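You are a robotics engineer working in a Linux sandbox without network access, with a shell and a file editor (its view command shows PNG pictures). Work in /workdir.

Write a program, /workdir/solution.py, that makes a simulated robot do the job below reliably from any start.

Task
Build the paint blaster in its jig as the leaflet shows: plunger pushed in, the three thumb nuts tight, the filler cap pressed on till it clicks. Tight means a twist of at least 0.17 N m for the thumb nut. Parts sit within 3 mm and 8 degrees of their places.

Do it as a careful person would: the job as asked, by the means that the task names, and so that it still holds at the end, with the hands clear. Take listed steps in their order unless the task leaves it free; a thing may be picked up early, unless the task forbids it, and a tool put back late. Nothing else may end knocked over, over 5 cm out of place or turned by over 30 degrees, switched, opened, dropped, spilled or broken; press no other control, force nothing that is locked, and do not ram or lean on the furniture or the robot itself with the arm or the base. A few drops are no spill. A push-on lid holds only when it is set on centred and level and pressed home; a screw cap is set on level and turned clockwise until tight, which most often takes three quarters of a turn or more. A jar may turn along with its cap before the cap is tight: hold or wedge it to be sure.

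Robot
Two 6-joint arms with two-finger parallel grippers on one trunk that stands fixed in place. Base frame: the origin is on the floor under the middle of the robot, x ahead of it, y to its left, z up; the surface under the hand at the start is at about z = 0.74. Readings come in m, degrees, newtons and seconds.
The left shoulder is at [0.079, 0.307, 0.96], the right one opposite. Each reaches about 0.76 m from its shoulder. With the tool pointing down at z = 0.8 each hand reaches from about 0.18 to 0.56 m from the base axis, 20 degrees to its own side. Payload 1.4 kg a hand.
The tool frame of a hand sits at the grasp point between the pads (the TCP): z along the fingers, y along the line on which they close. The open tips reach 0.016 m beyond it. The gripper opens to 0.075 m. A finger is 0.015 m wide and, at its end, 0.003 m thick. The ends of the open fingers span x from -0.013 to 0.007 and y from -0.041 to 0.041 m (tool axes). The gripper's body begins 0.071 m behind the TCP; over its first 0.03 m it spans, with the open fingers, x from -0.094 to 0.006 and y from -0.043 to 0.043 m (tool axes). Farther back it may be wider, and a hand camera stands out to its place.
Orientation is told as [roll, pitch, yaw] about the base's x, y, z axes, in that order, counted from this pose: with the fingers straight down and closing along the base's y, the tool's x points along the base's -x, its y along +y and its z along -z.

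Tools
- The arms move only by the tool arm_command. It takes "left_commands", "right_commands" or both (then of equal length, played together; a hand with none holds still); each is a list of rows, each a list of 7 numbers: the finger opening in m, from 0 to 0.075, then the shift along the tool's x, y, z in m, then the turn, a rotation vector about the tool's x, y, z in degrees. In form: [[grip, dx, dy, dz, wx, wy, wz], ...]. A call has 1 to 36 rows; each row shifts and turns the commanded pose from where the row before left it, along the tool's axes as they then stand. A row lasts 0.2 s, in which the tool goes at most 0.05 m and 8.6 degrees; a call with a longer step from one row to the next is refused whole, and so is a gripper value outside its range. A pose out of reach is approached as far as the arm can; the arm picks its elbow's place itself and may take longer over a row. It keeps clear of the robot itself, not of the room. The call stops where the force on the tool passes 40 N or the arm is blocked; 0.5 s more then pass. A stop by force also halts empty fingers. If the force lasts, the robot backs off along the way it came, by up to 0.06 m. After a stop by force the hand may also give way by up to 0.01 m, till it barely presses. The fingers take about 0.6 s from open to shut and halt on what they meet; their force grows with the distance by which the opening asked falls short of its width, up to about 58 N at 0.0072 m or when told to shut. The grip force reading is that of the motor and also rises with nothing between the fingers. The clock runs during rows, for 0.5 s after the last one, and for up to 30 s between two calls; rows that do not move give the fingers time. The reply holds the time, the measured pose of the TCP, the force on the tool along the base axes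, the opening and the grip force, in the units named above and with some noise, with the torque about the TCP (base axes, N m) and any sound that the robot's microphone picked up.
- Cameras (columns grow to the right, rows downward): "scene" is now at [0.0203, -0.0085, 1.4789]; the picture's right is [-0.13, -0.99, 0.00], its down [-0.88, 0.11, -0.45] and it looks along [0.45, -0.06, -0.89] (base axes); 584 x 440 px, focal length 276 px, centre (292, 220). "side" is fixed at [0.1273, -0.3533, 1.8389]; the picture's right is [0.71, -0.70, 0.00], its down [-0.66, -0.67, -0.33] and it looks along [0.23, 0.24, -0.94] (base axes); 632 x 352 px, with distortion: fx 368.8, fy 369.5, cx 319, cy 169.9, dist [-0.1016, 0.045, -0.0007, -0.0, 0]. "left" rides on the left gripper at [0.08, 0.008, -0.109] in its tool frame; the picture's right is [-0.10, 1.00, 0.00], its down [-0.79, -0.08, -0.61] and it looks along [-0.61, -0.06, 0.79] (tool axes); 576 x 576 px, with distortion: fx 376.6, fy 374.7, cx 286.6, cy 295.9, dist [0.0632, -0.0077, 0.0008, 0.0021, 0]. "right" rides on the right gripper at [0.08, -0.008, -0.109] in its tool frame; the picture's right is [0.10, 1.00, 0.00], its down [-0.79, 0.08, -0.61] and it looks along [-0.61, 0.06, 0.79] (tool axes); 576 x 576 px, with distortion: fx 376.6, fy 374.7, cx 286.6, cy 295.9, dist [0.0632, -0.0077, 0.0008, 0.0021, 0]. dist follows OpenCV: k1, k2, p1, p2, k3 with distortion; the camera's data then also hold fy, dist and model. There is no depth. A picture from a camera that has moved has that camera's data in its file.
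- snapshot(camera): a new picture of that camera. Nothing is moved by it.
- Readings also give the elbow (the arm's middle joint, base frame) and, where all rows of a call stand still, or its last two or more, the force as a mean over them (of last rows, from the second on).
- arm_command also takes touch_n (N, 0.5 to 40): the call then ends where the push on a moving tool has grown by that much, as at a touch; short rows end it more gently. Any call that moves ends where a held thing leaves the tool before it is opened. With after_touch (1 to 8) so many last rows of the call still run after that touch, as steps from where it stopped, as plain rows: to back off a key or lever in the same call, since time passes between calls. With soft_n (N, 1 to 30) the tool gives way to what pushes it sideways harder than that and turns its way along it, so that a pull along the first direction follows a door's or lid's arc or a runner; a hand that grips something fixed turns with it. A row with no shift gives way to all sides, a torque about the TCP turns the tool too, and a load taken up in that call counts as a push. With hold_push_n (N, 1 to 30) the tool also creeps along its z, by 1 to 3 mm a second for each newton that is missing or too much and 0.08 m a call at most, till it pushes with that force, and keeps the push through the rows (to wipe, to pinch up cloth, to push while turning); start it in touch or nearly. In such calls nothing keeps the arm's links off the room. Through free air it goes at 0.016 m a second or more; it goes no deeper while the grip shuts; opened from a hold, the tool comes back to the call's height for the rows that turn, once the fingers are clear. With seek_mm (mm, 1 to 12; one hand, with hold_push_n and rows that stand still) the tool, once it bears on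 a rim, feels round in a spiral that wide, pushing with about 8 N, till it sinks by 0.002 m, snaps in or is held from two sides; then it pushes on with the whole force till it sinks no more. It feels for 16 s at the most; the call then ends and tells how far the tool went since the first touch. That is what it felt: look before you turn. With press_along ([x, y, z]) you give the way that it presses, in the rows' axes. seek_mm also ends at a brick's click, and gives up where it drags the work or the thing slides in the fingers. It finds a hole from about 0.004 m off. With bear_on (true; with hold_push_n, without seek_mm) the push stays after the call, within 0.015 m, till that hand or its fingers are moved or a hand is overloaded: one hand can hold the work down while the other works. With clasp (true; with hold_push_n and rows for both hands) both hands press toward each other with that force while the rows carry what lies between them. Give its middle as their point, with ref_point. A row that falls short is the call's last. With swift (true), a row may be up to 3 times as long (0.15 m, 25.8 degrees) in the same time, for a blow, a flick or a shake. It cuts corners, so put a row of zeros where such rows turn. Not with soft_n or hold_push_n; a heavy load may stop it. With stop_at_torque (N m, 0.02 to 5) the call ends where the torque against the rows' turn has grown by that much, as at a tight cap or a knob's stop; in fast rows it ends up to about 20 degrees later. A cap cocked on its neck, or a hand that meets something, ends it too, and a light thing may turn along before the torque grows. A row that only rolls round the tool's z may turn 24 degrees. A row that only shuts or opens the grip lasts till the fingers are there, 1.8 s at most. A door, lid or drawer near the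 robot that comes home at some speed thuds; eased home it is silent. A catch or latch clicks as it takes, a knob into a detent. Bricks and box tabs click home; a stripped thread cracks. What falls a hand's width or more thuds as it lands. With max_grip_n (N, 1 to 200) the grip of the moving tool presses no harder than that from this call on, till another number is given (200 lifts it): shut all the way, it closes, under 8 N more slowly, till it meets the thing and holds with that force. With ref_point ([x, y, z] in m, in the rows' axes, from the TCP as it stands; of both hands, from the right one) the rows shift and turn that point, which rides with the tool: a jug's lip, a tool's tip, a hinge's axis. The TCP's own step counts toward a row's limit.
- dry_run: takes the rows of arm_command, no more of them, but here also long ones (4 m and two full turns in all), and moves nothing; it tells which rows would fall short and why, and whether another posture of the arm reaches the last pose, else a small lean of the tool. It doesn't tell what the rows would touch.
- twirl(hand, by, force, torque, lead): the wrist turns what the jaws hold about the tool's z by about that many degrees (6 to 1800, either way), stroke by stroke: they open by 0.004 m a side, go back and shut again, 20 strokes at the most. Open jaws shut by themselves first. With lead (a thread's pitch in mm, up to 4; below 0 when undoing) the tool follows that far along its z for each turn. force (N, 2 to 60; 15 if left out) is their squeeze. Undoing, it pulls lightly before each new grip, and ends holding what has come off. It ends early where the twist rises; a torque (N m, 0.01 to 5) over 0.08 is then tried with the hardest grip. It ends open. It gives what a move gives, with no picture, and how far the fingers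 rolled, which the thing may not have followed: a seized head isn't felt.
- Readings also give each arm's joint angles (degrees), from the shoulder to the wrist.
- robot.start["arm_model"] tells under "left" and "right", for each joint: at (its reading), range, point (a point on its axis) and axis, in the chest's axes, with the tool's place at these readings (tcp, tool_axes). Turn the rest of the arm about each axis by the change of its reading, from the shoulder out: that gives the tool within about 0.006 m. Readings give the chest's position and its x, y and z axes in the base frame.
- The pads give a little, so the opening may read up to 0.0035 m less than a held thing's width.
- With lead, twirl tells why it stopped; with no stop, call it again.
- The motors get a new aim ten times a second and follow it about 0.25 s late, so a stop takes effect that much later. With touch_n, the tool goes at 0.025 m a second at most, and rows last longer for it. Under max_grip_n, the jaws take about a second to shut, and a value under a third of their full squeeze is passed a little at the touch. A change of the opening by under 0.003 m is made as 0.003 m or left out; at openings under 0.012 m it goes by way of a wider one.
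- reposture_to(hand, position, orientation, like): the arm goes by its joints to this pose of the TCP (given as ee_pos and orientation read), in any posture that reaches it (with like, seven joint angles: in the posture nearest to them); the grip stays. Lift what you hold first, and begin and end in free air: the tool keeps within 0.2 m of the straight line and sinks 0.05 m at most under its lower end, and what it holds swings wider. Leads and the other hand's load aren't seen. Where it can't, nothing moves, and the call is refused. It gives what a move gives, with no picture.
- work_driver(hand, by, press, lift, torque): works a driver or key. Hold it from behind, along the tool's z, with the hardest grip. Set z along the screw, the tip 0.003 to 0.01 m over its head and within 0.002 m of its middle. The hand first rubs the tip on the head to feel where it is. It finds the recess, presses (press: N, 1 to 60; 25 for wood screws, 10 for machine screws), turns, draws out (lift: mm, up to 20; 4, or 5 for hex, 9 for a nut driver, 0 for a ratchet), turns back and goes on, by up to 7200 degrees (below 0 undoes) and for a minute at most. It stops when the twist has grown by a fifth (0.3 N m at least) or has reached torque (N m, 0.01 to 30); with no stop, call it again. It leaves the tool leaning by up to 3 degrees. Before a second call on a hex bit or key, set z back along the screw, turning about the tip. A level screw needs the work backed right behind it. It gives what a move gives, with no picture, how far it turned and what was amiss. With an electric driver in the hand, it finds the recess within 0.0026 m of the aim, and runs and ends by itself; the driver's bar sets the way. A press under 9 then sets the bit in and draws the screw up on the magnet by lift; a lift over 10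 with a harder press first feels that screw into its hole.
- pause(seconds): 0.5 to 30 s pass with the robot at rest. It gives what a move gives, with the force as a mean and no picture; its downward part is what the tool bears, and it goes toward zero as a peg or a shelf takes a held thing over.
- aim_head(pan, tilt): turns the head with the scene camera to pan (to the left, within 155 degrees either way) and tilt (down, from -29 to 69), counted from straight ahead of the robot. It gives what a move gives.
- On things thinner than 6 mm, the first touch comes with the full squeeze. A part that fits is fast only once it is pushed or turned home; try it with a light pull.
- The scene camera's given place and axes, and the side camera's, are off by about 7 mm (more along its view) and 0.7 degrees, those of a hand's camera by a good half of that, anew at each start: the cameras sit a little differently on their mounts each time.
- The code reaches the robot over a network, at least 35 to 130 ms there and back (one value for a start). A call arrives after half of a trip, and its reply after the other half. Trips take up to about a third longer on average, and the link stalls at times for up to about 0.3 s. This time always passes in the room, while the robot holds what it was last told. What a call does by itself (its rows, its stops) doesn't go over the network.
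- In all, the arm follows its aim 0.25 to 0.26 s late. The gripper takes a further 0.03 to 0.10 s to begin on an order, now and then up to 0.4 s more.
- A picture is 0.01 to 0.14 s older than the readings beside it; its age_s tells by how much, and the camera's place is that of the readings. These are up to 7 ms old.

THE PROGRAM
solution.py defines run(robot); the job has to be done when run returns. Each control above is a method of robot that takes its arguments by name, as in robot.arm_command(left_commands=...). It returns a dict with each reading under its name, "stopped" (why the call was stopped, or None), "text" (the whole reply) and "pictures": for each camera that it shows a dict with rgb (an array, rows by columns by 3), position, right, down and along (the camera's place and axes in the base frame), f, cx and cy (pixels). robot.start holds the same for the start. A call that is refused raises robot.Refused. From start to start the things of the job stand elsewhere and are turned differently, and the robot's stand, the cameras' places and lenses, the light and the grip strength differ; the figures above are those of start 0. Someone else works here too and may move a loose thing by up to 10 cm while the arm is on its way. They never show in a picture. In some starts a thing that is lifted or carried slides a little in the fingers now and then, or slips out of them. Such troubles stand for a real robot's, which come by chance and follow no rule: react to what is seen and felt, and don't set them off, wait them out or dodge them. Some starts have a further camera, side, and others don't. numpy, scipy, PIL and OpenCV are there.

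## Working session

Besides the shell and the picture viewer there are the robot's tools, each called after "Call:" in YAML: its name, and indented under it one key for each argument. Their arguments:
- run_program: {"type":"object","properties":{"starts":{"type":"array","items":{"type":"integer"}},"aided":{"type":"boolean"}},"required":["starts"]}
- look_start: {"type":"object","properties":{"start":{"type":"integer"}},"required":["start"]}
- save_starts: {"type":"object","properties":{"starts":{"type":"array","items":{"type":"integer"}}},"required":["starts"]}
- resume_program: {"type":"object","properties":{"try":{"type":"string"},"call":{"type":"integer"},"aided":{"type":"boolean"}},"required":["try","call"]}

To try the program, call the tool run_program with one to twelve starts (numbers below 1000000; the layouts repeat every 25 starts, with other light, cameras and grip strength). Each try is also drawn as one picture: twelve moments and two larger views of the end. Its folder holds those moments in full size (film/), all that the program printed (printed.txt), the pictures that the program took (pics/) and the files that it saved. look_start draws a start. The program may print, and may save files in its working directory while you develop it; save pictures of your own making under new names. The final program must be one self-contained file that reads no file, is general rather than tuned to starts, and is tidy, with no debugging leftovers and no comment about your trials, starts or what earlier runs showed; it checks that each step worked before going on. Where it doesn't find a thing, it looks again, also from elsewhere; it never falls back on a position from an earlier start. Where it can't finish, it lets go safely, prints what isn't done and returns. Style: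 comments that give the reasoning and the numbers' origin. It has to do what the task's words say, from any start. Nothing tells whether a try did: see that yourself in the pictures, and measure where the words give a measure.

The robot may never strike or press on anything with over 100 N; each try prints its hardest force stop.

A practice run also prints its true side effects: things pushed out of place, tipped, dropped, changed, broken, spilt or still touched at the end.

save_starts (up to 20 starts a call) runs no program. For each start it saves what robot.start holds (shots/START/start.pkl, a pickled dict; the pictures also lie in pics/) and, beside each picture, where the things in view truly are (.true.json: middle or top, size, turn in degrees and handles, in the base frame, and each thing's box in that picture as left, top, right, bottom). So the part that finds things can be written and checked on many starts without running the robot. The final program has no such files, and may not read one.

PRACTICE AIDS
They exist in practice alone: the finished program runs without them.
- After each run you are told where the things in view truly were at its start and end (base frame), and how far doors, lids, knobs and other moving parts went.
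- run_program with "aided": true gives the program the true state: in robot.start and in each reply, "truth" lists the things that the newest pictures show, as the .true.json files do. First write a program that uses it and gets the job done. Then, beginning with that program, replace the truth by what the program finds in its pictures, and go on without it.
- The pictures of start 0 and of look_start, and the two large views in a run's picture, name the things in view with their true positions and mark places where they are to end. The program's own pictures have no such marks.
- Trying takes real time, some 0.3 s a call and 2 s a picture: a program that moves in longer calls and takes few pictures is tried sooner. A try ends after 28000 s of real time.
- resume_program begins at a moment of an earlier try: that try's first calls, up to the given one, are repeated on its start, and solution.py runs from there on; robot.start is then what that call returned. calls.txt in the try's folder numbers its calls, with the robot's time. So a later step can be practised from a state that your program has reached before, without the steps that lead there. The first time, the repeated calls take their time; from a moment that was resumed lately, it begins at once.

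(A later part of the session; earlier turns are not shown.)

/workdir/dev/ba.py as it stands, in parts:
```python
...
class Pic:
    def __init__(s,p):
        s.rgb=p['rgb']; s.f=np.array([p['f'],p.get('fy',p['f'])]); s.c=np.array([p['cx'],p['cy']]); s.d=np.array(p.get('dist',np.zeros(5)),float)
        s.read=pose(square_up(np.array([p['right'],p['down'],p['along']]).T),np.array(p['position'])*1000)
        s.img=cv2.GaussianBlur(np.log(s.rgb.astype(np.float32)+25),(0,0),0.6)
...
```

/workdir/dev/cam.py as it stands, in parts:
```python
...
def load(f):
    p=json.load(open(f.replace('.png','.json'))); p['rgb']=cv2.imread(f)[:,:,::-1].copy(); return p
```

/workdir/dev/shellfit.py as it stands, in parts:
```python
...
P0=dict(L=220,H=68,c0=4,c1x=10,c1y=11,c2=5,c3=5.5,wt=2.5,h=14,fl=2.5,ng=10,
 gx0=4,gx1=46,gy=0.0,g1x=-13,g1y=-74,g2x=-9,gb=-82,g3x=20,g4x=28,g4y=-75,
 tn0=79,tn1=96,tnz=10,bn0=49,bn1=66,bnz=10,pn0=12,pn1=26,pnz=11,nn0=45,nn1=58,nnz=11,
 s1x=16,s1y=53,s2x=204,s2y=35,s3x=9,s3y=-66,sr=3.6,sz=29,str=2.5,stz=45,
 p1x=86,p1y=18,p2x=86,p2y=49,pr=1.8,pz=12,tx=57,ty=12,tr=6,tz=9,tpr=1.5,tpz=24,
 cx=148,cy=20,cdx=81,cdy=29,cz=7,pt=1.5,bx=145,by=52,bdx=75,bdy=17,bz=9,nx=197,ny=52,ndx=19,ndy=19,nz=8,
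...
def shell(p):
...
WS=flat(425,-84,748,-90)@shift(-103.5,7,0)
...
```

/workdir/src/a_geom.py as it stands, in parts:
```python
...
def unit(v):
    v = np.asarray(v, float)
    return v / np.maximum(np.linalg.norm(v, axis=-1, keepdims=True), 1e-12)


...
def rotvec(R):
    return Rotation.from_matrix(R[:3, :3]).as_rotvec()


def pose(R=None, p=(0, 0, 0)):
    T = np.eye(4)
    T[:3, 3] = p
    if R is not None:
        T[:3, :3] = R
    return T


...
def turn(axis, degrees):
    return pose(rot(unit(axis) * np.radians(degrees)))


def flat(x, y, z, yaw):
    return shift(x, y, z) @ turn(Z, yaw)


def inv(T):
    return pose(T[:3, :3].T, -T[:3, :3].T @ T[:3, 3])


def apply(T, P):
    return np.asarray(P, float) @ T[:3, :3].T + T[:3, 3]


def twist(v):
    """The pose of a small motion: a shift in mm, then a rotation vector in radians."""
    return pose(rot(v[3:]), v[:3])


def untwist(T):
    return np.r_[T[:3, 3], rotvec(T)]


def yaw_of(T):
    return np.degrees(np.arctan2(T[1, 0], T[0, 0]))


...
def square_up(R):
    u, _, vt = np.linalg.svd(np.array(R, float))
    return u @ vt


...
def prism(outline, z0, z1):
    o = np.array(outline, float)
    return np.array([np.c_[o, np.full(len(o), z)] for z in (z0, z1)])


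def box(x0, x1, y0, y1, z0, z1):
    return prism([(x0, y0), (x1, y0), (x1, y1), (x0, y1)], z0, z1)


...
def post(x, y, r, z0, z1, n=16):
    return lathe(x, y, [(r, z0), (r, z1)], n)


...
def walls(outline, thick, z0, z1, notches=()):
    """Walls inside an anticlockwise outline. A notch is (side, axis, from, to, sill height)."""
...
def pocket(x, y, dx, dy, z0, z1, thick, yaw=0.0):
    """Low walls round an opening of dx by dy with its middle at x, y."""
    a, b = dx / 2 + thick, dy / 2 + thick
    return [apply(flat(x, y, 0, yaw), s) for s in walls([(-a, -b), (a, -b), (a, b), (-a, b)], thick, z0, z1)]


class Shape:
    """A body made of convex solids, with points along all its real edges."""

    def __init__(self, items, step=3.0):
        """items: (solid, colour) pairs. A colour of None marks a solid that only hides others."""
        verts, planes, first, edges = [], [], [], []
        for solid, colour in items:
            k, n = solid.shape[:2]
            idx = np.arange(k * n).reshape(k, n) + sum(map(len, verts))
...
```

View /workdir/tmp/a.png

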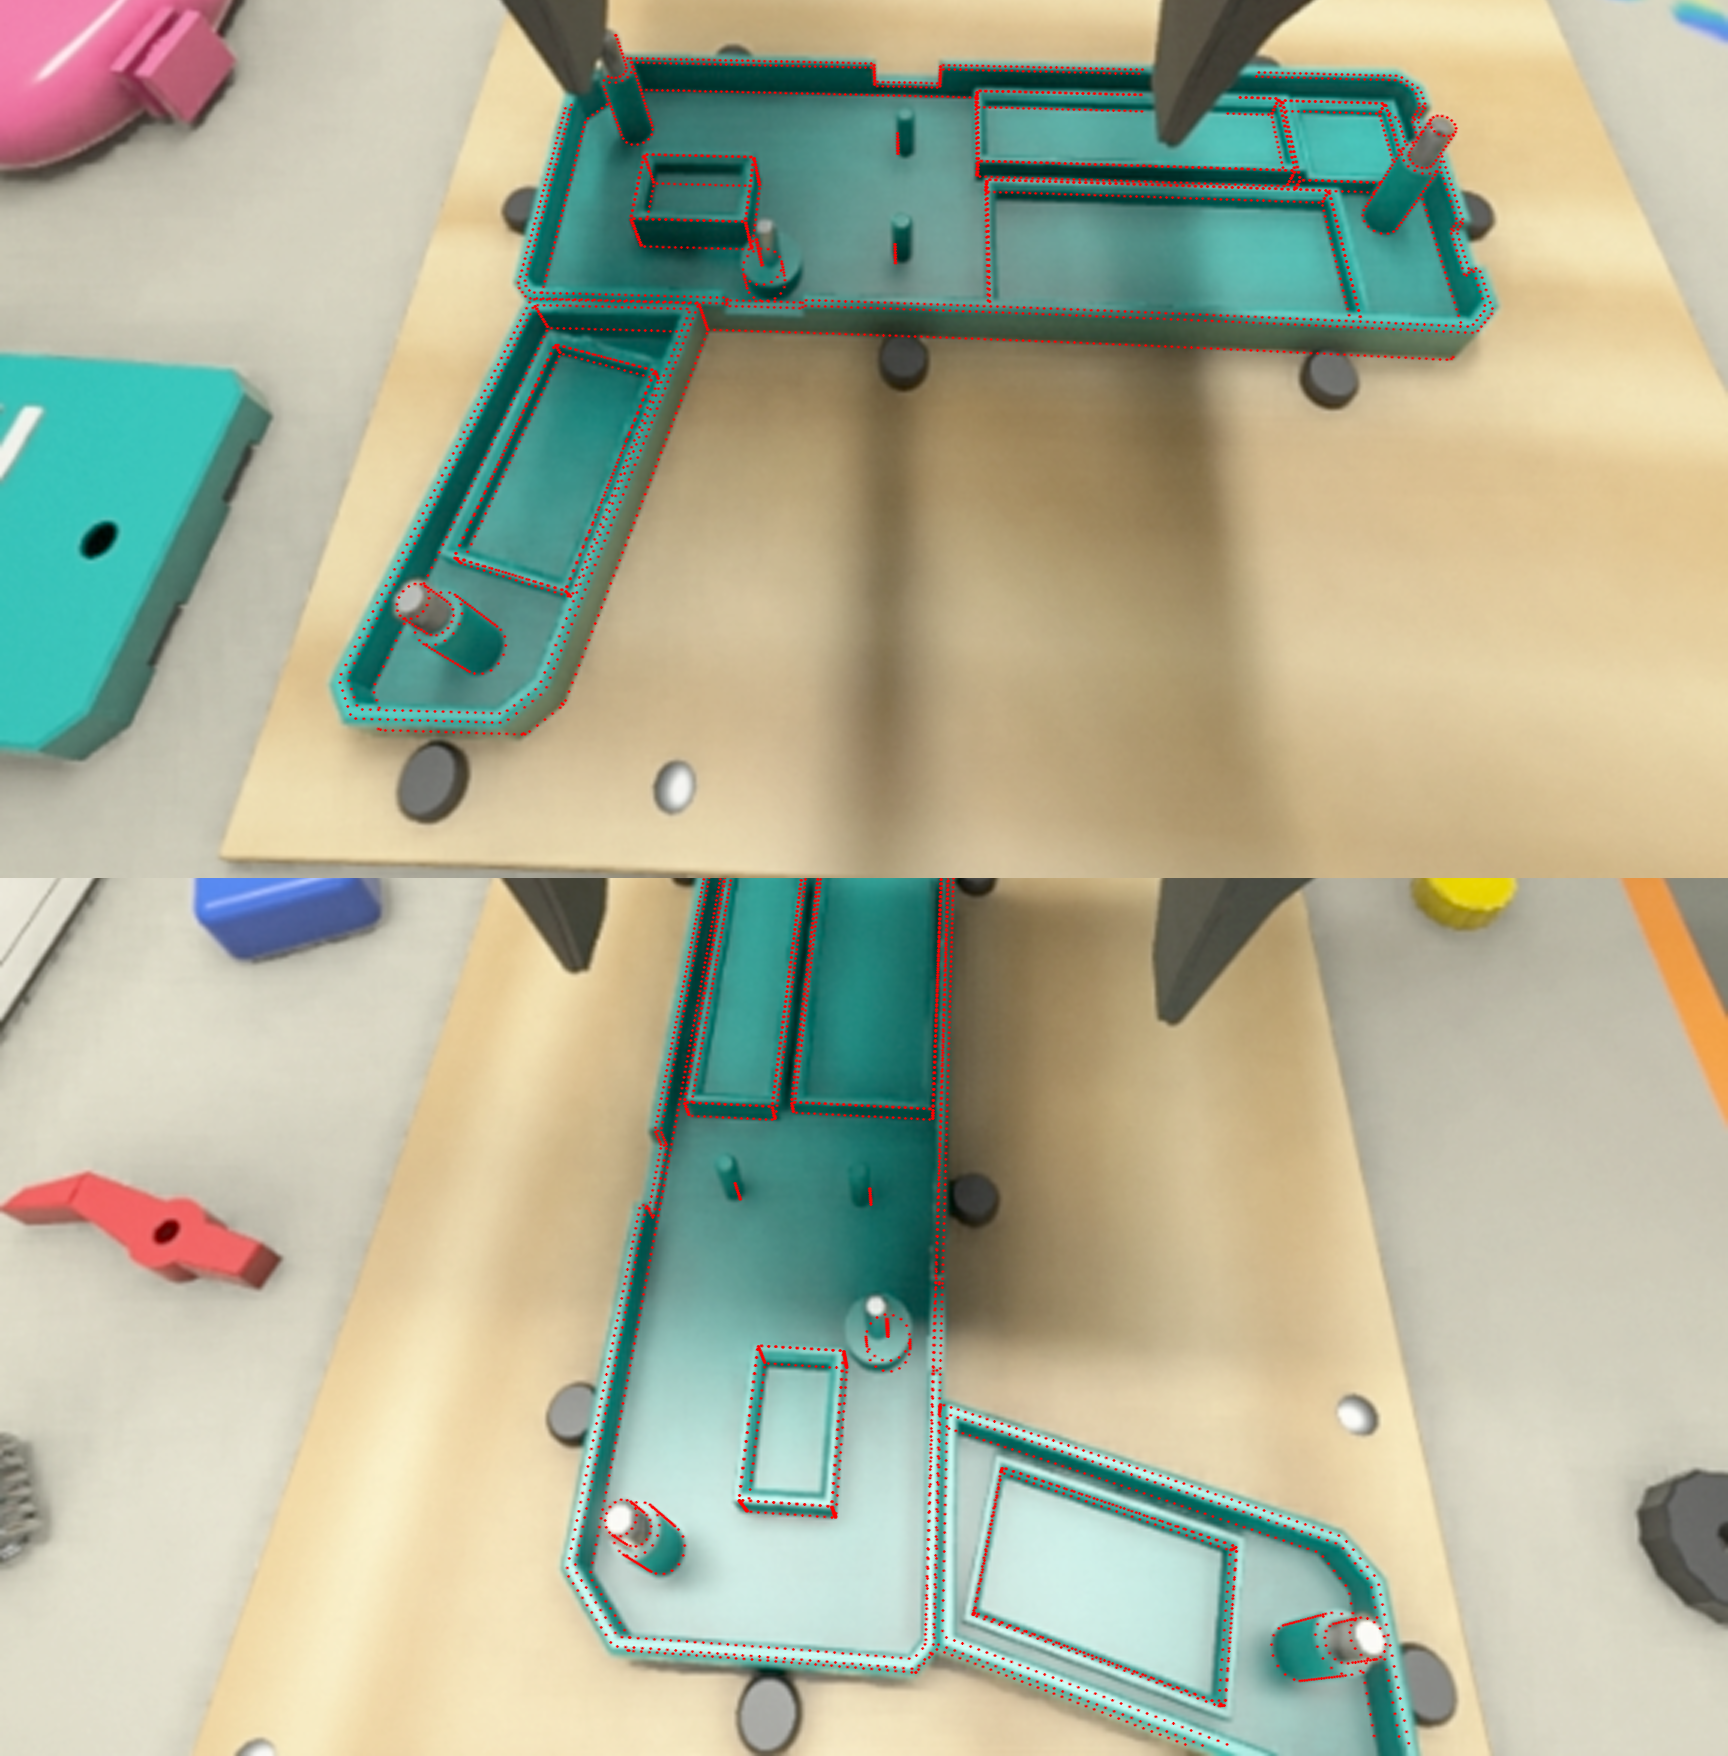

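```bash
cd /workdir/src; python3 - <<'E'
s=open('a_geom.py').read()
s=s[:s.index('class Shape:')]
open('a_geom.py','w').write(s.rstrip()+'\n')
E
cat > b_vision.py <<'E'
# ---------------------------------------------------------------------------------------------
# Vision: bodies are modelled as convex solids, and their edges are laid over the pictures.
# ---------------------------------------------------------------------------------------------
# Colours of upward faces as the cameras show them (RGB). They only predict the sign and the hue
# of the step across an edge. The last number tells how far the brightness can be trusted: metal
# and black plastic mirror the lamps.
PAINTS = {
    'table': (178, 174, 160, 1), 'wood': (225, 185, 125, 1), 'teal': (35, 160, 148, 1),
    'blue': (45, 80, 205, 1), 'purple': (115, 45, 165, 1), 'white': (235, 232, 215, 1),
    'orange': (240, 115, 35, 1), 'red': (220, 45, 40, 1), 'pink': (240, 75, 135, 1),
    'yellow': (235, 205, 40, 1), 'black': (50, 50, 50, 1), 'hole': (10, 10, 10, 1),
    'metal': (125, 122, 118, 0), 'rod': (80, 80, 80, 1), 'finger': (48, 47, 44, 1),
}
PAINT_INDEX = {name: i for i, name in enumerate(PAINTS)}
PAINT_RGB = np.array([v[:3] for v in PAINTS.values()], float)
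PAINT_SURE = np.array([v[3] for v in PAINTS.values()], bool)
# Brightness and two hue axes of the log of RGB. Shadows shift only the first.
OPPONENT = np.array([[1 / 3, 1 / 3, 1 / 3], [0.8, -0.8, 0], [0.5, 0.5, -1.0]], np.float32)


def tones(rgb):
    return np.log(np.asarray(rgb, np.float32) + 25) @ OPPONENT.T


class Shape:
    """A body made of convex solids, with points along all its edges."""

    def __init__(self, items, step=2.0):
        """items: (solid, name of its paint) pairs."""
        verts, planes, edges = [], [], []
        for solid, _ in items:
            k, n = solid.shape[:2]
            idx = np.arange(k * n).reshape(k, n) + sum(map(len, verts))
            mid = solid.mean((0, 1))
            nxt = np.roll(solid, -1, 1)
            side = np.cross(nxt[1:] - solid[:-1], solid[1:] - nxt[:-1]).reshape(-1, 3)
            caps = [np.cross(solid[r] - mid, nxt[r] - mid).sum(0) for r in (0, -1)]
            at = np.vstack([((solid[1:] + nxt[:-1]) / 2).reshape(-1, 3), solid[0].mean(0), solid[-1].mean(0)])
            normal = unit(np.vstack([side] + caps))
            normal *= np.where(((at - mid) * normal).sum(1) < 0, -1, 1)[:, None]
            f0 = sum(map(len, planes))
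            face = np.arange((k - 1) * n).reshape(k - 1, n) + f0
            rings = np.vstack([np.full(n, f0 + (k - 1) * n), face, np.full(n, f0 + (k - 1) * n + 1)])
            for parts in ((idx, np.roll(idx, -1, 1), rings[:-1], rings[1:]),
                          (idx[:-1], idx[1:], np.roll(face, 1, 1), face)):
                edges.append(np.stack([a.ravel() for a in np.broadcast_arrays(*parts, len(verts))], 1))
            planes.append(np.c_[normal, -(at * normal).sum(1)])
            verts.append(solid.reshape(-1, 3))
        self.items = items
        self.paint = np.array([PAINT_INDEX[name] for _, name in items])
        self.verts, self.planes = np.vstack(verts), np.vstack(planes)
        self.faces = np.array([len(p) for p in planes])
        self.first_face = np.cumsum(self.faces) - self.faces
        self.first_vert = np.cumsum([0] + [len(v) for v in verts[:-1]])
        self.middle = (self.verts.min(0) + self.verts.max(0)) / 2
        e = np.vstack(edges)
        length = np.linalg.norm(self.verts[e[:, 1]] - self.verts[e[:, 0]], axis=1)
        e, length = e[length > 0.3], length[length > 0.3]
        count = np.maximum(1, np.round(length / step)).astype(int)
        self.frac = np.concatenate([(np.arange(c) + 0.5) / c for c in count])
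        e, self.share = np.repeat(e, count, 0), np.repeat(length / count, count)
        a, b = self.verts[e[:, 0]], self.verts[e[:, 1]]
        self.ends, self.owner = e[:, :2], e[:, 4]
        self.points, self.tangents = a + (b - a) * self.frac[:, None], unit(b - a)
        self.n1, self.n2 = self.planes[e[:, 2], :3], self.planes[e[:, 3], :3]
        # Faces that meet at under 35 degrees are facets of something round: no crease shows.
        self.sharp = (self.n1 * self.n2).sum(1) < 0.82

    def depth_of(self, P):
        """How deep the points lie in the body; below zero outside, never more than they are away."""
        d = P @ self.planes[:, :3].T + self.planes[:, 3]
        return -np.maximum.reduceat(d, self.first_face, 1).min(1)


def cast(bodies, rays):
    """First hits of camera rays (z = 1) on (shape, pose in the camera) pairs.

    Gives the depth, the face's normal, the paint and the index of the body (-1: none).
    """
    depth, normal = np.full(len(rays), np.inf), np.zeros((len(rays), 3))
    paint, who = np.zeros(len(rays), int), np.full(len(rays), -1)
    for index, (shape, T) in enumerate(bodies):
        V = apply(T, shape.verts)
        uv = V[:, :2] / np.maximum(V[:, 2:], 1e-3)
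        lo, hi = np.minimum.reduceat(uv, shape.first_vert), np.maximum.reduceat(uv, shape.first_vert)
        near = np.nonzero(((rays[:, :2] >= lo.min(0)) & (rays[:, :2] <= hi.max(0))).all(1))[0]
        u, v = rays[near, :1], rays[near, 1:2]
        r, s = np.nonzero((u >= lo[:, 0]) & (u <= hi[:, 0]) & (v >= lo[:, 1]) & (v <= hi[:, 1]))
        if not len(r):
            continue
        r, count = near[r], shape.faces[s]
        start = np.cumsum(count) - count
        face = np.repeat(shape.first_face[s] - start, count) + np.arange(count.sum())
        n = shape.planes[:, :3] @ T[:3, :3].T
        d = shape.planes[:, 3] - n @ T[:3, 3]
        rate = n[face, 0] * np.repeat(rays[r, 0], count) + n[face, 1] * np.repeat(rays[r, 1], count) + n[face, 2]
        t = -d[face] / np.where(np.abs(rate) < 1e-9, 1e-9, rate)
        inward = rate <= -1e-9
        enter = np.maximum.reduceat(np.where(inward, t, -np.inf), start)
        leave = np.minimum.reduceat(np.where(inward, np.inf, t), start)
        entry = np.maximum.reduceat(np.where(t == np.repeat(enter, count), face, 0), start)
        hit = np.nonzero((enter < leave) & (enter > 0) & (enter < depth[r]))[0]
        hit = hit[np.argsort(-enter[hit])]
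        depth[r[hit]], normal[r[hit]] = enter[hit], n[entry[hit]]
        paint[r[hit]], who[r[hit]] = shape.paint[s[hit]], index
    return depth, normal, paint, who


class Picture:
    """One picture with its lens. `told` is where the readings put the camera."""

    def __init__(self, data):
        self.rgb = np.asarray(data['rgb'])
        self.size = np.array(self.rgb.shape[1::-1])
        self.f = np.array([data['f'], data.get('fy') or data['f']], float)
        self.c = np.array([data['cx'], data['cy']], float)
        self.dist = np.zeros(5) if data.get('dist') is None else np.array(data['dist'], float)
        axes = np.array([data['right'], data['down'], data['along']], float).T
        self.told = pose(square_up(axes), np.array(data['position']) * 1000)
        self.tones = cv2.GaussianBlur(tones(self.rgb), (0, 0), 0.6)

    def project(self, P):
        z = np.maximum(P[:, 2], 1)
        x, y = P[:, 0] / z, P[:, 1] / z
        r = np.minimum(x * x + y * y, 2.5)
        k1, k2, p1, p2, k3 = self.dist
        g = 1 + r * (k1 + r * (k2 + r * k3))
        return np.c_[x * g + 2 * p1 * x * y + p2 * (r + 2 * x * x),
                     y * g + p1 * (r + 2 * y * y) + 2 * p2 * x * y] * self.f + self.c

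    def rays(self, px):
        K = np.array([[self.f[0], 0, self.c[0]], [0, self.f[1], self.c[1]], [0, 0, 1]])
        xy = cv2.undistortPoints(np.array(px, float).reshape(-1, 1, 2), K, self.dist).reshape(-1, 2)
        return np.c_[xy, np.ones(len(xy))]

    def inside(self, px, margin=3):
        return ((px > margin) & (px < self.size - 1 - margin)).all(1)

    def sample(self, px):
        px = px.astype(np.float32)
        return cv2.remap(self.tones, px[..., 0], px[..., 1], cv2.INTER_LINEAR, borderMode=cv2.BORDER_REPLICATE)


class Edges:
    """The edge points of one body that should show in a picture, and the colour step across each."""

    def __init__(self, pic, shape, T, others, up):
        """T and the poses in `others` are in the camera's frame; so is the direction `up`."""
        self.pic, self.shape = pic, shape
        sight = inv(T)[:3, 3] - shape.points
        a, b = (sight * shape.n1).sum(1) > 0, (sight * shape.n2).sum(1) > 0
        i = np.nonzero((a != b) | (a & shape.sharp))[0]
        P = apply(T, shape.points[i])
        keep = pic.inside(pic.project(P)) & (P[:, 2] > 20) & (np.hypot(P[:, 0], P[:, 1]) < 1.55 * P[:, 2])
        i, P = i[keep], P[keep]
        # Two rays pass a hair to either side of each point and tell what is seen there.
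        across = np.cross(P, shape.tangents[i] @ T[:3, :3].T)
        slant = np.linalg.norm(across, axis=1) / np.linalg.norm(P, axis=1)
        both = np.vstack([P + 0.06 * unit(across), P - 0.06 * unit(across)])
        depth, normal, paint, who = (v.reshape((2, len(i)) + v.shape[1:])
                                     for v in cast([(shape, T)] + list(others), both / both[:, 2:]))
        # Light comes from above: upright faces get about a third of what level ones get.
        normal[who < 0] = up
        shade = 0.38 + 0.62 * np.clip(normal @ up, -0.2, 1)
        look = tones(PAINT_RGB[paint] * shade[..., None])
        step = look[0] - look[1]
        sure = PAINT_SURE[paint].all(0)
        step[~sure, 0] = 0
        size = np.linalg.norm(step, axis=1)
        keep = (depth.min(0) > P[:, 2] - 1.0) & (who == 0).any(0) & (slant > 0.2)
        keep &= (size > 0.15) | (~sure & (paint[0] != paint[1]))
        self.index, self.step = i[keep], unit(step[keep])
        self.signed = size[keep] > 0.15
        self.outline = (paint[0] != paint[1])[keep]
        # An outline between two paints is a true step; a crease is rounded and only shaded.
        self.weight = np.where(self.outline, 1.0, 0.5) * np.minimum(
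            shape.share[self.index] * slant[keep] * pic.f[0] / P[keep, 2] / 4, 1.5)

    def only(self, keep):
        for name in ('index', 'step', 'signed', 'outline', 'weight'):
            setattr(self, name, getattr(self, name)[keep])
        return self

    def match(self, T, reach):
        """Offsets in pixels to the like steps in the picture, sought about `reach` pixels round.

        Also gives how sure each is (0 to 1) and how it changes as the point moves in the body's axes.
        """
        pic, P = self.pic, apply(T, self.shape.points[self.index])
        px = pic.project(P)
        slope = np.stack([pic.project(P + 0.05 * T[:3, k]) - px for k in range(3)], 2) / 0.05
        t = unit(np.einsum('nij,nj->ni', slope, self.shape.tangents[self.index]))
        n = np.c_[-t[:, 1], t[:, 0]]
        s = np.arange(-round(2.5 * reach + 2), round(2.5 * reach + 2) + 0.1, 0.5)
        line = px[:, None] + n[:, None] * s[:, None]
        v = sum(pic.sample(line + k * t[:, None]) for k in (-1.2, 0, 1.2)) / 3
        rise = v[:, 2:] - v[:, :-2]
        along = np.einsum('nsc,nc->ns', rise, self.step)
        whole = np.linalg.norm(rise, axis=2)
        g = np.where(self.signed[:, None], np.maximum(along, 0) ** 2 / (whole + 1e-6), whole)
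        left, mid, right = g[:, :-2], g[:, 1:-1], g[:, 2:]
        at = s[2:-2] + 0.25 * (left - right) / np.minimum(left - 2 * mid + right, -1e-9)
        # Each peak votes by its strength (a step of 7% a pixel counts half) and by its nearness.
        vote = np.where((mid >= left) & (mid > right), mid ** 2 / (mid ** 2 + 0.07 ** 2), 0)
        at = np.where(vote > 0, at, 0)
        vote *= np.exp(-0.5 * (at / reach) ** 2)
        total = np.maximum(vote.sum(1), 1e-9)
        offset = (vote * at).sum(1) / total
        spread = (vote * (at - offset[:, None]) ** 2).sum(1) / total
        sure = np.minimum(total, 1) / (1 + spread / (0.4 + 0.25 * reach ** 2))
        self.px = px
        return offset, sure, np.einsum('ni,nij->nj', n, slope)
E
cat > /workdir/dev/lib.py <<'E'
import glob,json,pickle,sys,time
for _f in sorted(glob.glob('/workdir/src/[a-y]_*.py')): exec(compile(open(_f).read(),_f,'exec'))
np.set_printoptions(precision=2,suppress=True,linewidth=170)
def loadpic(f):
    p=json.load(open(f.replace('.png','.json'))); p['rgb']=cv2.imread(f)[:,:,::-1].copy(); return Picture(p)
def draw(pic,px,col=(0,0,255),sc=3,im=None,gam=0.7):
    if im is None: im=cv2.resize((255*(pic.rgb[:,:,::-1]/255.)**gam).astype(np.uint8),None,fx=sc,fy=sc,interpolation=cv2.INTER_CUBIC)
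    for p in px: cv2.circle(im,tuple((((p+0.5)*sc-0.5)*16).round().astype(int).tolist()),12,col,-1,cv2.LINE_AA,4)
    return im
def crop(pic,c,r,sc,px=(),gam=0.7,flip=True):
    M=np.array([[sc,0,(r-c[0])*sc],[0,sc,(r-c[1])*sc]],float); n=int(2*r*sc)
    im=cv2.warpAffine((255*(pic.rgb[:,:,::-1]/255.)**gam).astype(np.uint8),M,(n,n),flags=cv2.INTER_CUBIC)
    for k,q in enumerate(px):
        for p in q: cv2.circle(im,tuple(((M@np.r_[p,1])*16).round().astype(int).tolist()),11,[(0,0,255),(0,255,0),(255,0,0),(255,0,255)][k%4],-1,cv2.LINE_AA,4)
    return im[::-1,::-1].copy() if flip else im
def tile(ims,cols,f='/workdir/tmp/a.png'):
    h=max(i.shape[0] for i in ims); w=max(i.shape[1] for i in ims)
    ims=[cv2.copyMakeBorder(i,0,h-i.shape[0],0,w-i.shape[1],0) for i in ims]
    while len(ims)%cols: ims.append(np.zeros_like(ims[0]))
    cv2.imwrite(f,np.vstack([np.hstack(ims[i:i+cols]) for i in range(0,len(ims),cols)]))
def bundle(fn,prm,free,pics,Ts,sig,mask=None,step=2.0,pri=2.0,pw=None,occ=None,T0=None,up=None,outline=False):
    sh=Shape(fn(prm),step); m=len(free); dV=[]
    for k in free:
        q=dict(prm); q[k]+=0.05; dV.append((np.vstack([s.reshape(-1,3) for s,_ in fn(q)])-sh.verts)/0.05)
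    dV=np.array(dV).reshape(m,len(sh.verts),3)
    N=m+6*len(pics); H=np.zeros((N,N)); b=np.zeros(N); res=[]
    for j,(pic,T) in enumerate(zip(pics,Ts)):
        ix=np.r_[:m,m+6*j:m+6*j+6]
        H[ix[m:],ix[m:]]+=np.r_[[.02]*3,[20]*3]
        if pw is not None:
            H[ix[m:],ix[m:]]+=pw; b[ix[m:]]-=pw*untwist(inv(T0[j])@T)
        e=Edges(pic,sh,T,occ(j) if occ else (),T[:3,2] if up is None else up(j))
        if outline: e.only(e.outline)
        mk=mask(j) if callable(mask) else mask
        if mk is not None:
            px=pic.project(apply(T,sh.points[e.index])).round().astype(int); e.only(~mk[px[:,1],px[:,0]])
        i=e.index
        if len(i)==0: continue
        o,w,G=e.match(T,sig); q=w.mean(); w=w*e.weight; P=sh.points[i]
        f=sh.frac[i][None,:,None]; dP=dV[:,sh.ends[i,0]]*(1-f)+dV[:,sh.ends[i,1]]*f
        J=np.c_[(dP*G).sum(2).T,G,np.cross(P,G)]
        H[np.ix_(ix,ix)]+=J.T@(J*w[:,None]); b[ix]+=J.T@(w*o); res.append((np.sqrt((w*o*o).sum()/max(w.sum(),1e-9)),q))
    H[np.arange(m),np.arange(m)]+=1/pri**2*4
    d=np.linalg.solve(H,b); sd=np.sqrt(np.diag(np.linalg.inv(H)))[:m]
    for k,x in zip(free,d): prm[k]+=x
    for j in range(len(pics)): Ts[j]=Ts[j]@twist(d[m+6*j:m+6*j+6])
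    return np.array(res),dict(zip(free,sd))
def rp(prm): return ' '.join(f'{k}={v:.1f}' for k,v in prm.items())
E
cd /workdir/dev; cat > shellfit2.py <<'E'
from lib import *
from shellfit import shell,P0,WS
fs,prm,Ts=pickle.load(open('../tmp/shell.pkl','rb')); pics=[loadpic(f) for f in fs]; mask=np.load('../tmp/maskR.npy')
prm.update(wt=2.5,pr=2,pz=16,p1x=88,p2x=88,p1y=18,p2y=50,tx=59,ty=13,tr=6,tz=10,tpr=1.8,tpz=27,pt=2,cdx=81.5,cdy=29.5,cx=151,cy=20,bdx=75.5,bdy=17.5,ndx=19.5,ndy=19.5,nx=199,sdx=23.5,sdy=14.5,bnz=10,ay=-32,adx=23.5,ady=43.5,gy=0,H=69,spz=15,tnz=8)
board=Shape([(box(-60,270,-120,130,-8,0),'wood')],50)
free=[k for k in prm if k not in('L','ng')]
for it,sg in enumerate((2.5,2.5,2,2,2,1.5,1.5,1.5,1.2,1,1,1,1,1,1,1)):
    r,sd=bundle(shell,prm,[k for k in free if it>7 or k not in('wt','pt','pr','tpr')],pics,Ts,sg,mask,2.5,occ=lambda j:[(board,Ts[j])])
print(r.mean(0),rp(prm)); pickle.dump((fs,prm,Ts),open('../tmp/shell2.pkl','wb'))
sh=Shape(shell(prm),1.5); ims=[]
for j in (0,5):
    e=Edges(pics[j],sh,Ts[j],[(board,Ts[j])],Ts[j][:3,2]); ims.append(draw(pics[j],pics[j].project(apply(Ts[j],sh.points[e.index])))[::-1,::-1][850:])
cv2.imwrite('../tmp/a.png',np.vstack(ims))
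E
time python3 shellfit2.py
```

```text
[0.48 0.52] L=220.0 H=69.7 c0=4.0 c1x=11.9 c1y=12.0 c2=4.6 c3=5.9 wt=2.9 h=14.7 fl=2.5 ng=10.0 gx0=4.2 gx1=43.8 gy=-0.4 g1x=-12.9 g1y=-74.6 g2x=-8.0 gb=-80.3 g3x=20.0 g4x=26.9 g4y=-74.3 tn0=80.4 tn1=98.0 tnz=7.7 bn0=48.8 bn1=67.0 bnz=9.3 pn0=14.8 pn1=26.9 pnz=10.7 nn0=45.0 nn1=59.2 nnz=10.0 s1x=16.8 s1y=53.9 s2x=206.4 s2y=34.1 s3x=9.0 s3y=-66.5 sr=4.4 sz=30.4 str=3.2 stz=42.4 p1x=89.2 p1y=20.0 p2x=89.1 p2y=50.0 pr=2.4 pz=19.9 tx=58.1 ty=13.7 tr=7.3 tz=10.1 tpr=2.2 tpz=25.5 cx=152.2 cy=21.4 cdx=80.0 cdy=27.6 cz=8.1 pt=3.3 bx=147.3 by=52.2 bdx=74.1 bdy=16.1 bz=11.3 nx=199.6 ny=52.0 ndx=23.6 ndy=17.9 nz=9.8 sx=38.1 sy=30.0 sdx=21.6 sdy=12.7 spz=15.2 ax=17.0 ay=-31.3 adx=22.1 ady=42.0 az=8.5 aa=-12.9
real	0m10.766s
user	0m18.301s
sys	0m0.338s
```

View /workdir/tmp/a.png

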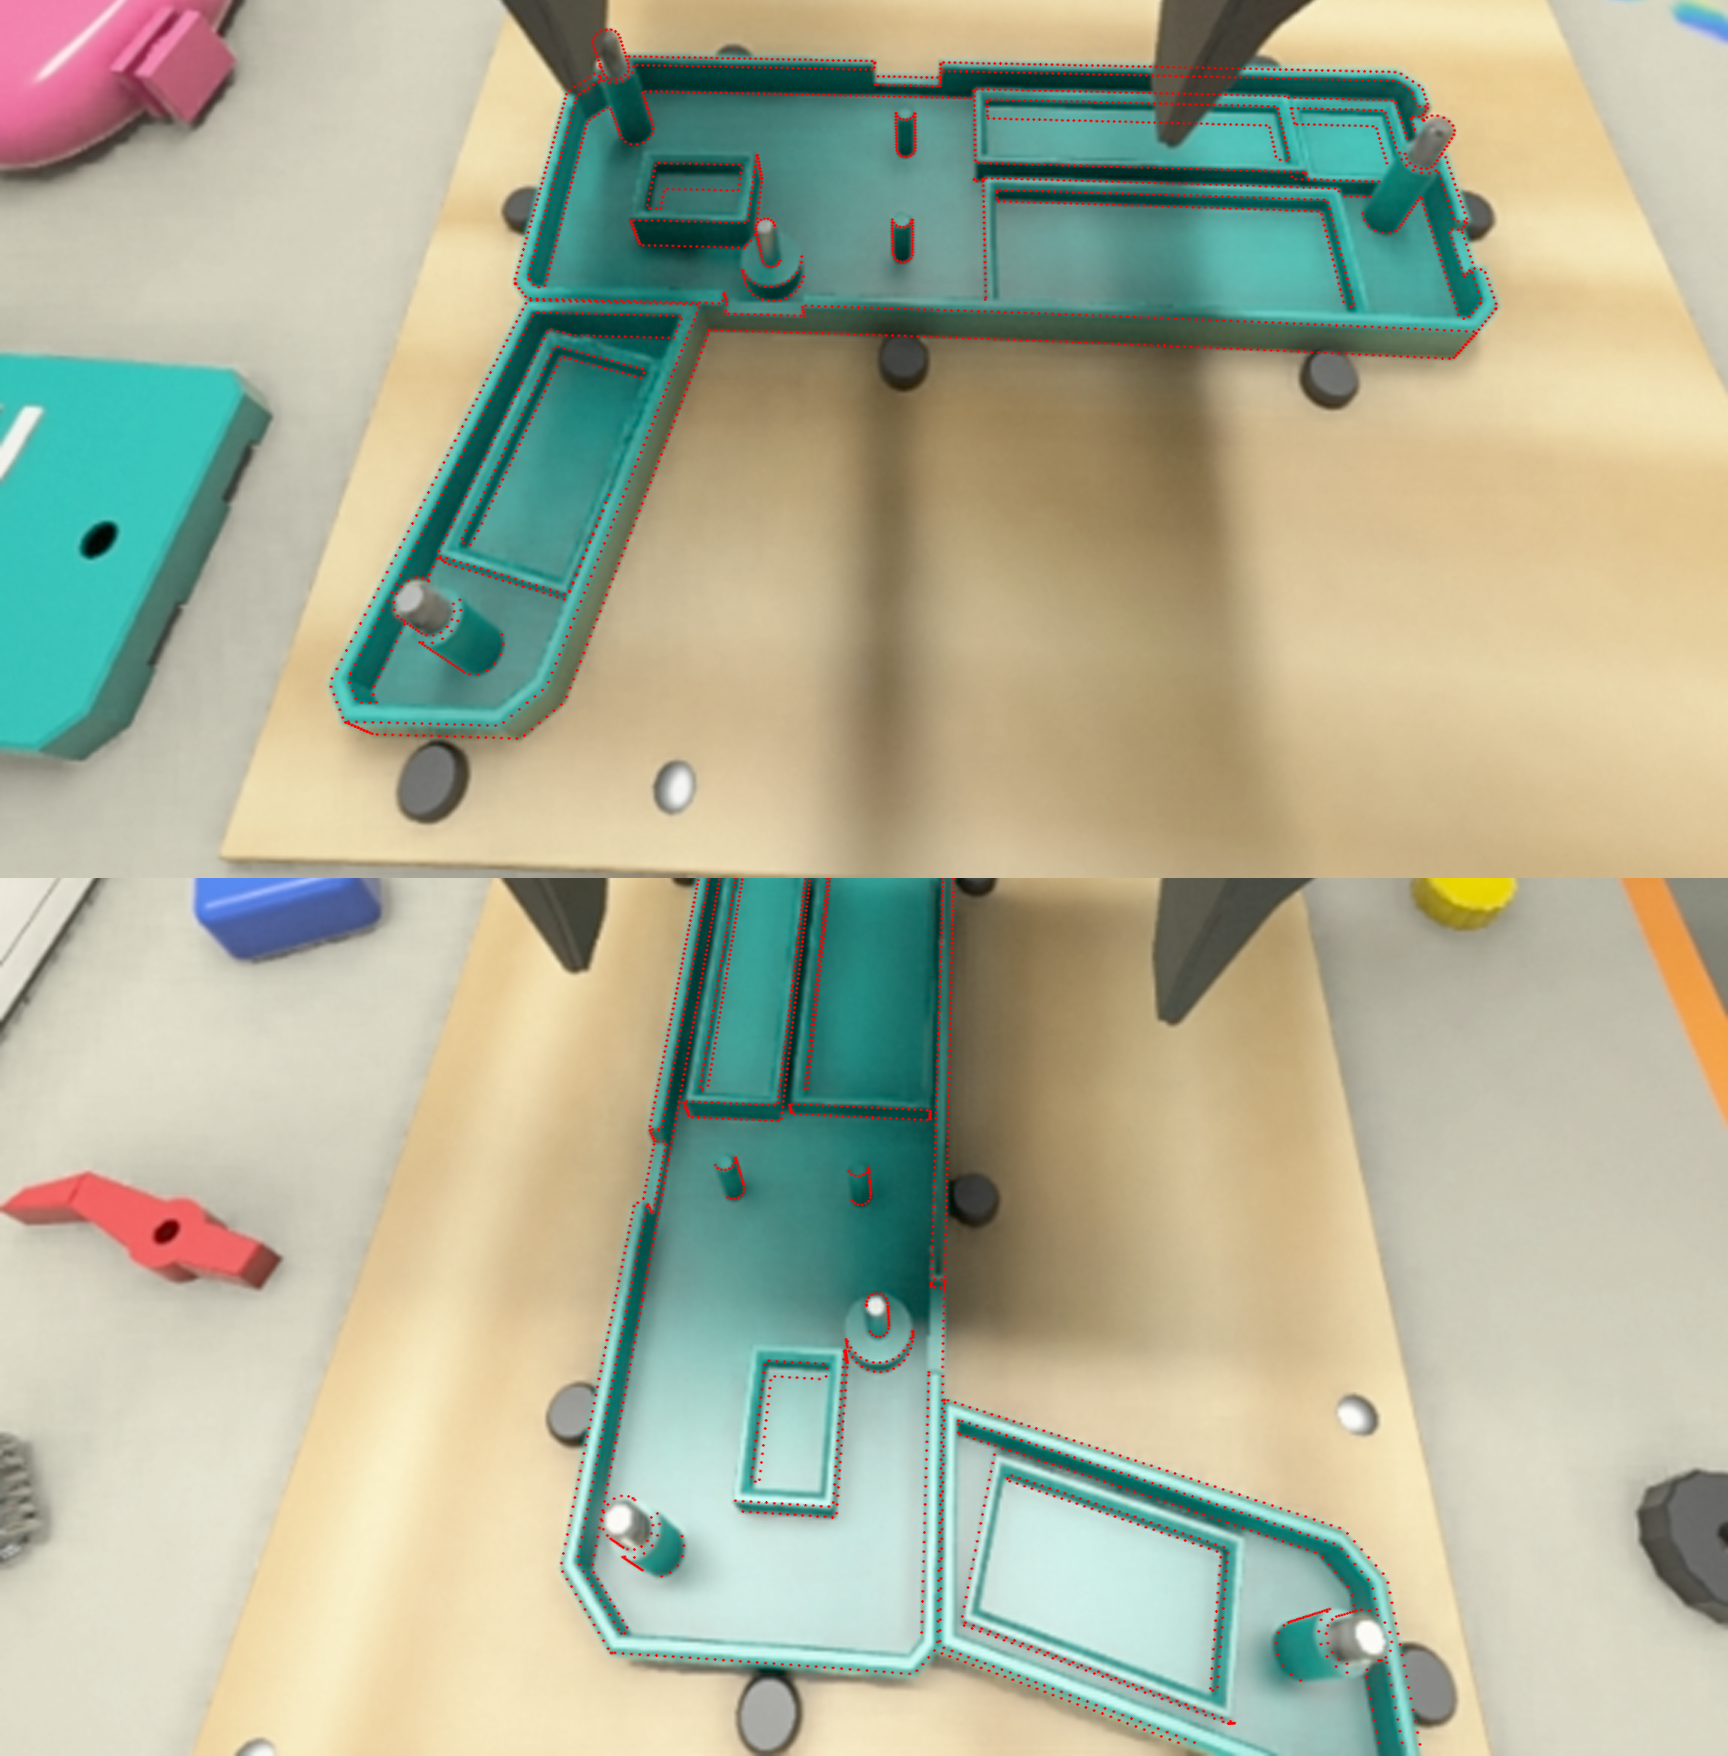

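```bash
cd /workdir/src; python3 - <<'E'
s=open('b_vision.py').read()
s=s.replace("""        self.tones = cv2.GaussianBlur(tones(self.rgb), (0, 0), 0.6)
""","""        self.smooth = cv2.GaussianBlur(self.rgb.astype(np.float32), (0, 0), 0.6)
""").replace("cv2.remap(self.tones,","cv2.remap(self.smooth,")
s=s.replace("""        rise = v[:, 2:] - v[:, :-2]
""","""        # Steps are taken relative to one level for each line: a log would pull them to the dark side.
        level = v[:, np.abs(s) <= reach + 1.5].mean(1, keepdims=True) + 25
        rise = ((v[:, 2:] - v[:, :-2]) / level) @ OPPONENT.T
""")
open('b_vision.py','w').write(s)
E
cd ../dev; cat > shellfit2.py <<'E'
from lib import *
from shellfit import WS
def shell(p):
    g=type('o',(),p)
    body=[(g.c0,0),(g.L-g.c3,0),(g.L,g.c3),(g.L,g.H-g.c2),(g.L-g.c2,g.H),(g.c1x,g.H),(0,g.H-g.c1y),(0,g.c0)]
    grip=[(g.gx0,g.gy),(g.g1x,g.g1y),(g.g2x,g.gb),(g.g3x,g.gb),(g.g4x,g.g4y),(g.gx1,g.gy)]
    S=[prism(body,0,g.fl),prism(grip,0,g.fl)]
    S+=walls(body,g.wt,g.fl,g.h,[(0,0,g.bn0,g.bn1,g.bnz),(2,1,g.pn0,g.pn1,g.pnz),(2,1,g.nn0,g.nn1,g.nnz),(4,0,g.tn1,g.tn0,g.tnz)])
    S+=walls(grip,g.wt,g.fl,g.h)
    M=[]
    for x,y in ((g.s1x,g.s1y),(g.s2x,g.s2y),(g.s3x,g.s3y)):
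        S.append(post(x,y,g.sr,g.fl,g.sz)); M.append(post(x,y,g.str,g.sz,g.stz))
    S+=[post(g.p1x,g.p1y,g.pr,g.fl,g.pz),post(g.p2x,g.p2y,g.pr,g.fl,g.pz),post(g.tx,g.ty,g.tr,g.fl,g.tz)]
    M.append(post(g.tx,g.ty,g.tpr,g.tz,g.tpz))
    for x,y,dx,dy,z,f,a in ((g.cx,g.cy,g.cdx,g.cdy,g.cz,g.cf,0),(g.bx,g.by,g.bdx,g.bdy,g.bz,g.bf,0),(g.nx,g.ny,g.ndx,g.ndy,g.nz,g.nf,0),(g.sx,g.sy,g.sdx,g.sdy,g.spz,g.sf,0),(g.ax,g.ay,g.adx,g.ady,g.az,g.af,g.aa)):
        S+=pocket(x,y,dx,dy,g.fl,z,g.pt,a)+[apply(flat(x,y,0,a),box(-dx/2,dx/2,-dy/2,dy/2,1,f))]
    B=[post(p[f'j{i}x'],p[f'j{i}y'],g.jr,0,g.jz) for i in range(7)]
    return [(s,'teal') for s in S]+[(s,'metal') for s in M]+[(s,'black') for s in B]+[(box(g.w0,g.w1,g.w2,g.w3,g.wz,0),'wood')]
if __name__=='__main__':
    fs,prm,Ts=pickle.load(open('../tmp/shell2.pkl','rb')); pics=[loadpic(f) for f in fs]; mask=np.load('../tmp/maskR.npy')
    def onz(j,px,z):
        T=inv(Ts[j]); r=pics[j].rays(px)@T[:3,:3].T; return T[:3,3]+r*((z-T[2,3])/r[:,2])[:,None]
    f=lambda x,y,o=0:((1727-x)/3,(877-(y-o))/3)
    J=np.r_[onz(0,[f(432,783),f(903,364),f(1331,383)],6),onz(5,[f(769,1717,878),f(571,1414,878)],6)]; print(J)
    W=onz(0,[f(222,857),f(497,0),f(1550,0)],0); print(W)
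    J=list(J[:,:2])+[(184,75.5),(225.5,35)]
    for i,(x,y) in enumerate(J): prm[f'j{i}x']=x; prm[f'j{i}y']=y
    prm.update(jr=5,jz=6,w0=W[0,0],w1=W[2,0],w2=W[0,1],w3=142,wz=-8,cf=2.6,af=2.6,bf=7.5,nf=6,sf=9,ndx=19,nx=200,pt=2.5,stz=44)
    free=[k for k in prm if k not in('L','ng')]
    for it,sg in enumerate((3,3,2.5,2.5,2,2,2,1.5,1.5,1.5,1.2,1,1,1,1,1,1,1,1,1)):
        r,sd=bundle(shell,prm,[k for k in free if it>7 or k not in('wt','pt','pr','tpr')],pics,Ts,sg,mask,2.5)
    print(r.mean(0),rp(prm)); pickle.dump((fs,prm,Ts),open('../tmp/shell3.pkl','wb'))
    sh=Shape(shell(prm),1.5); ims=[]
    for j in (7,17):
        e=Edges(pics[j],sh,Ts[j],[],Ts[j][:3,2]); ims.append(draw(pics[j],pics[j].project(apply(Ts[j],sh.points[e.index])))[::-1,::-1][300:1400,300:1300])
    cv2.imwrite('../tmp/a.png',np.hstack(ims))
    for p,T,f in zip(pics,Ts,fs):
        E=WS@inv(T); M=pose(square_up(np.array([[.1,1,0],[-.79,.08,-.61],[-.61,.06,.79]]).T),(80,-8,-109))
        A=p.told@inv(M); B=E@inv(M)
        print(f[-13:-10],A[:3,3].round(),round(yaw_of(A@turn(Y,180))),'dp',B[:3,3]-A[:3,3],'dR world',np.degrees(rotvec(B@inv(A))),'tool',np.degrees(rotvec(inv(A)@B)))
E
python3 shellfit2.py
```

```text
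[[  7.43 -87.76   6.  ]
 [ 89.94  -9.05   6.  ]
 [183.8   -9.28   6.  ]
 [ -7.06  29.54   6.  ]
 [ 39.02  76.47   6.  ]]
[[-28.45 -98.29   0.  ]
 [-34.36 101.05   0.  ]
 [270.31 107.68   0.  ]]
[0.41 0.55] L=220.0 H=69.7 c0=4.1 c1x=11.9 c1y=12.0 c2=4.9 c3=5.8 wt=2.9 h=15.9 fl=2.6 ng=10.0 gx0=4.1 gx1=43.8 gy=-0.4 g1x=-13.0 g1y=-74.3 g2x=-8.3 gb=-80.1 g3x=19.8 g4x=26.9 g4y=-74.0 tn0=80.5 tn1=97.8 tnz=8.7 bn0=49.0 bn1=67.0 bnz=10.2 pn0=15.2 pn1=26.5 pnz=11.9 nn0=45.2 nn1=58.5 nnz=10.8 s1x=16.9 s1y=54.0 s2x=206.3 s2y=33.9 s3x=9.0 s3y=-66.3 sr=4.4 sz=31.3 str=3.1 stz=43.5 p1x=89.2 p1y=19.9 p2x=89.1 p2y=50.0 pr=2.4 pz=20.7 tx=58.1 ty=13.7 tr=7.2 tz=10.8 tpr=1.9 tpz=26.2 cx=152.1 cy=20.9 cdx=79.9 cdy=28.3 cz=9.0 pt=3.2 bx=147.2 by=52.0 bdx=74.0 bdy=15.9 bz=12.3 nx=201.1 ny=51.9 ndx=19.9 ndy=17.8 nz=10.5 sx=38.0 sy=30.0 sdx=21.8 sdy=12.8 spz=16.0 ax=17.1 ay=-31.3 adx=21.9 ady=41.8 az=9.5 aa=-13.0 j0x=6.0 j0y=-87.0 j1x=90.2 j1y=-6.7 j2x=185.2 j2y=-6.7 j3x=-6.6 j3y=29.8 j4x=40.0 j4y=76.4 j5x=185.2 j5y=76.4 j6x=226.6 j6y=35.8 jr=6.0 jz=4.2 w0=-30.1 w1=269.8 w2=-98.2 w3=133.3 wz=-8.2 cf=3.2 af=3.8 bf=8.6 nf=7.7 sf=10.4
058 [410. -71. 897.] 0 dp [-2.71  3.81  3.85] dR world [ 1.43 -2.18 -2.98] tool [-1.43 -2.21  2.96]
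060 [365. -84. 878.] 9 dp [-4.81  3.01  4.82] dR world [ 2.56 -1.57 -2.79] tool [-1.18 -1.99  3.38]
063 [415. -96. 897.] 60 dp [-3.72 -0.79  2.83] dR world [ 1.76 -2.2  -3.13] tool [ 1.04 -2.62  3.13]
065 [428. -55. 893.] -60 dp [1.36 4.82 4.66] dR world [ 0.92 -2.18 -2.95] tool [-2.34 -0.29  2.95]
067 [ 435. -107.  893.] 109 dp [-1.58 -3.19  4.14] dR world [ 1.82 -1.78 -3.16] tool [ 2.28 -1.16  3.16]
070 [441. -55. 895.] -89 dp [4.04 4.39 6.23] dR world [ 0.96 -1.89 -2.94] tool [-1.9   0.94  2.94]
072 [ 473. -151.  834.] 0 dp [5.79 3.75 6.82] dR world [ 1.02 -4.14 -3.1 ] tool [-1.53 -4.15  2.88]
074 [ 450. -167.  817.] 80 dp [-10.05 -11.71  -1.87] dR world [ 1.26 -0.77 -3.15] tool [ 0.51 -1.46  3.12]
076 [ 468. -150.  825.] -70 dp [3.69 2.98 5.43] dR world [ 0.54 -2.17 -3.03] tool [-2.22 -0.23  3.03]
079 [455. -95. 828.] 80 dp [-2.37 -3.18  3.03] dR world [ 1.75 -1.97 -3.27] tool [ 1.64 -2.07  3.27]
081 [469. -79. 824.] -70 dp [3.18 3.52 4.95] dR world [ 0.87 -2.09 -3.  ] tool [-2.26  0.13  3.01]
083 [457. -24. 830.] 80 dp [-3.26 -3.4   2.48] dR world [ 1.96 -1.77 -3.24] tool [ 1.42 -2.24  3.23]
086 [469. -10. 824.] -70 dp [2.52 3.75 4.12] dR world [ 1.01 -1.84 -3.03] tool [-2.06  0.34  3.04]
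088 [396.   9. 829.] 0 dp [4.59 6.07 7.41] dR world [ 1.92 -3.42 -3.32] tool [-2.47 -3.4   2.96]
090 [379.  -5. 821.] 80 dp [-0.01  2.64 -4.42] dR world [-9.19 -2.68 -5.17] tool [4.28 8.54 5.21]
092 [393.   9. 824.] -70 dp [1.96 4.73 5.15] dR world [ 1.37 -1.92 -2.98] tool [-2.26  0.65  2.99]
023 [419. -81. 917.] 0 dp [-2.22  3.42  3.39] dR world [ 1.3  -2.28 -2.85] tool [-1.33 -2.26  2.86]
025 [ 420. -141.  837.] 0 dp [-1.27  1.87  3.12] dR world [ 1.14 -2.39 -3.09] tool [-1.15 -2.37  3.1 ]
027 [420. -20. 842.] 0 dp [-3.17  3.95  3.57] dR world [ 1.4  -2.06 -2.95] tool [-1.38 -2.07  2.95]
029 [349.   1. 838.] 0 dp [-1.9   3.62  2.88] dR world [ 1.43 -1.77 -3.19] tool [-1.42 -1.77  3.19]
```

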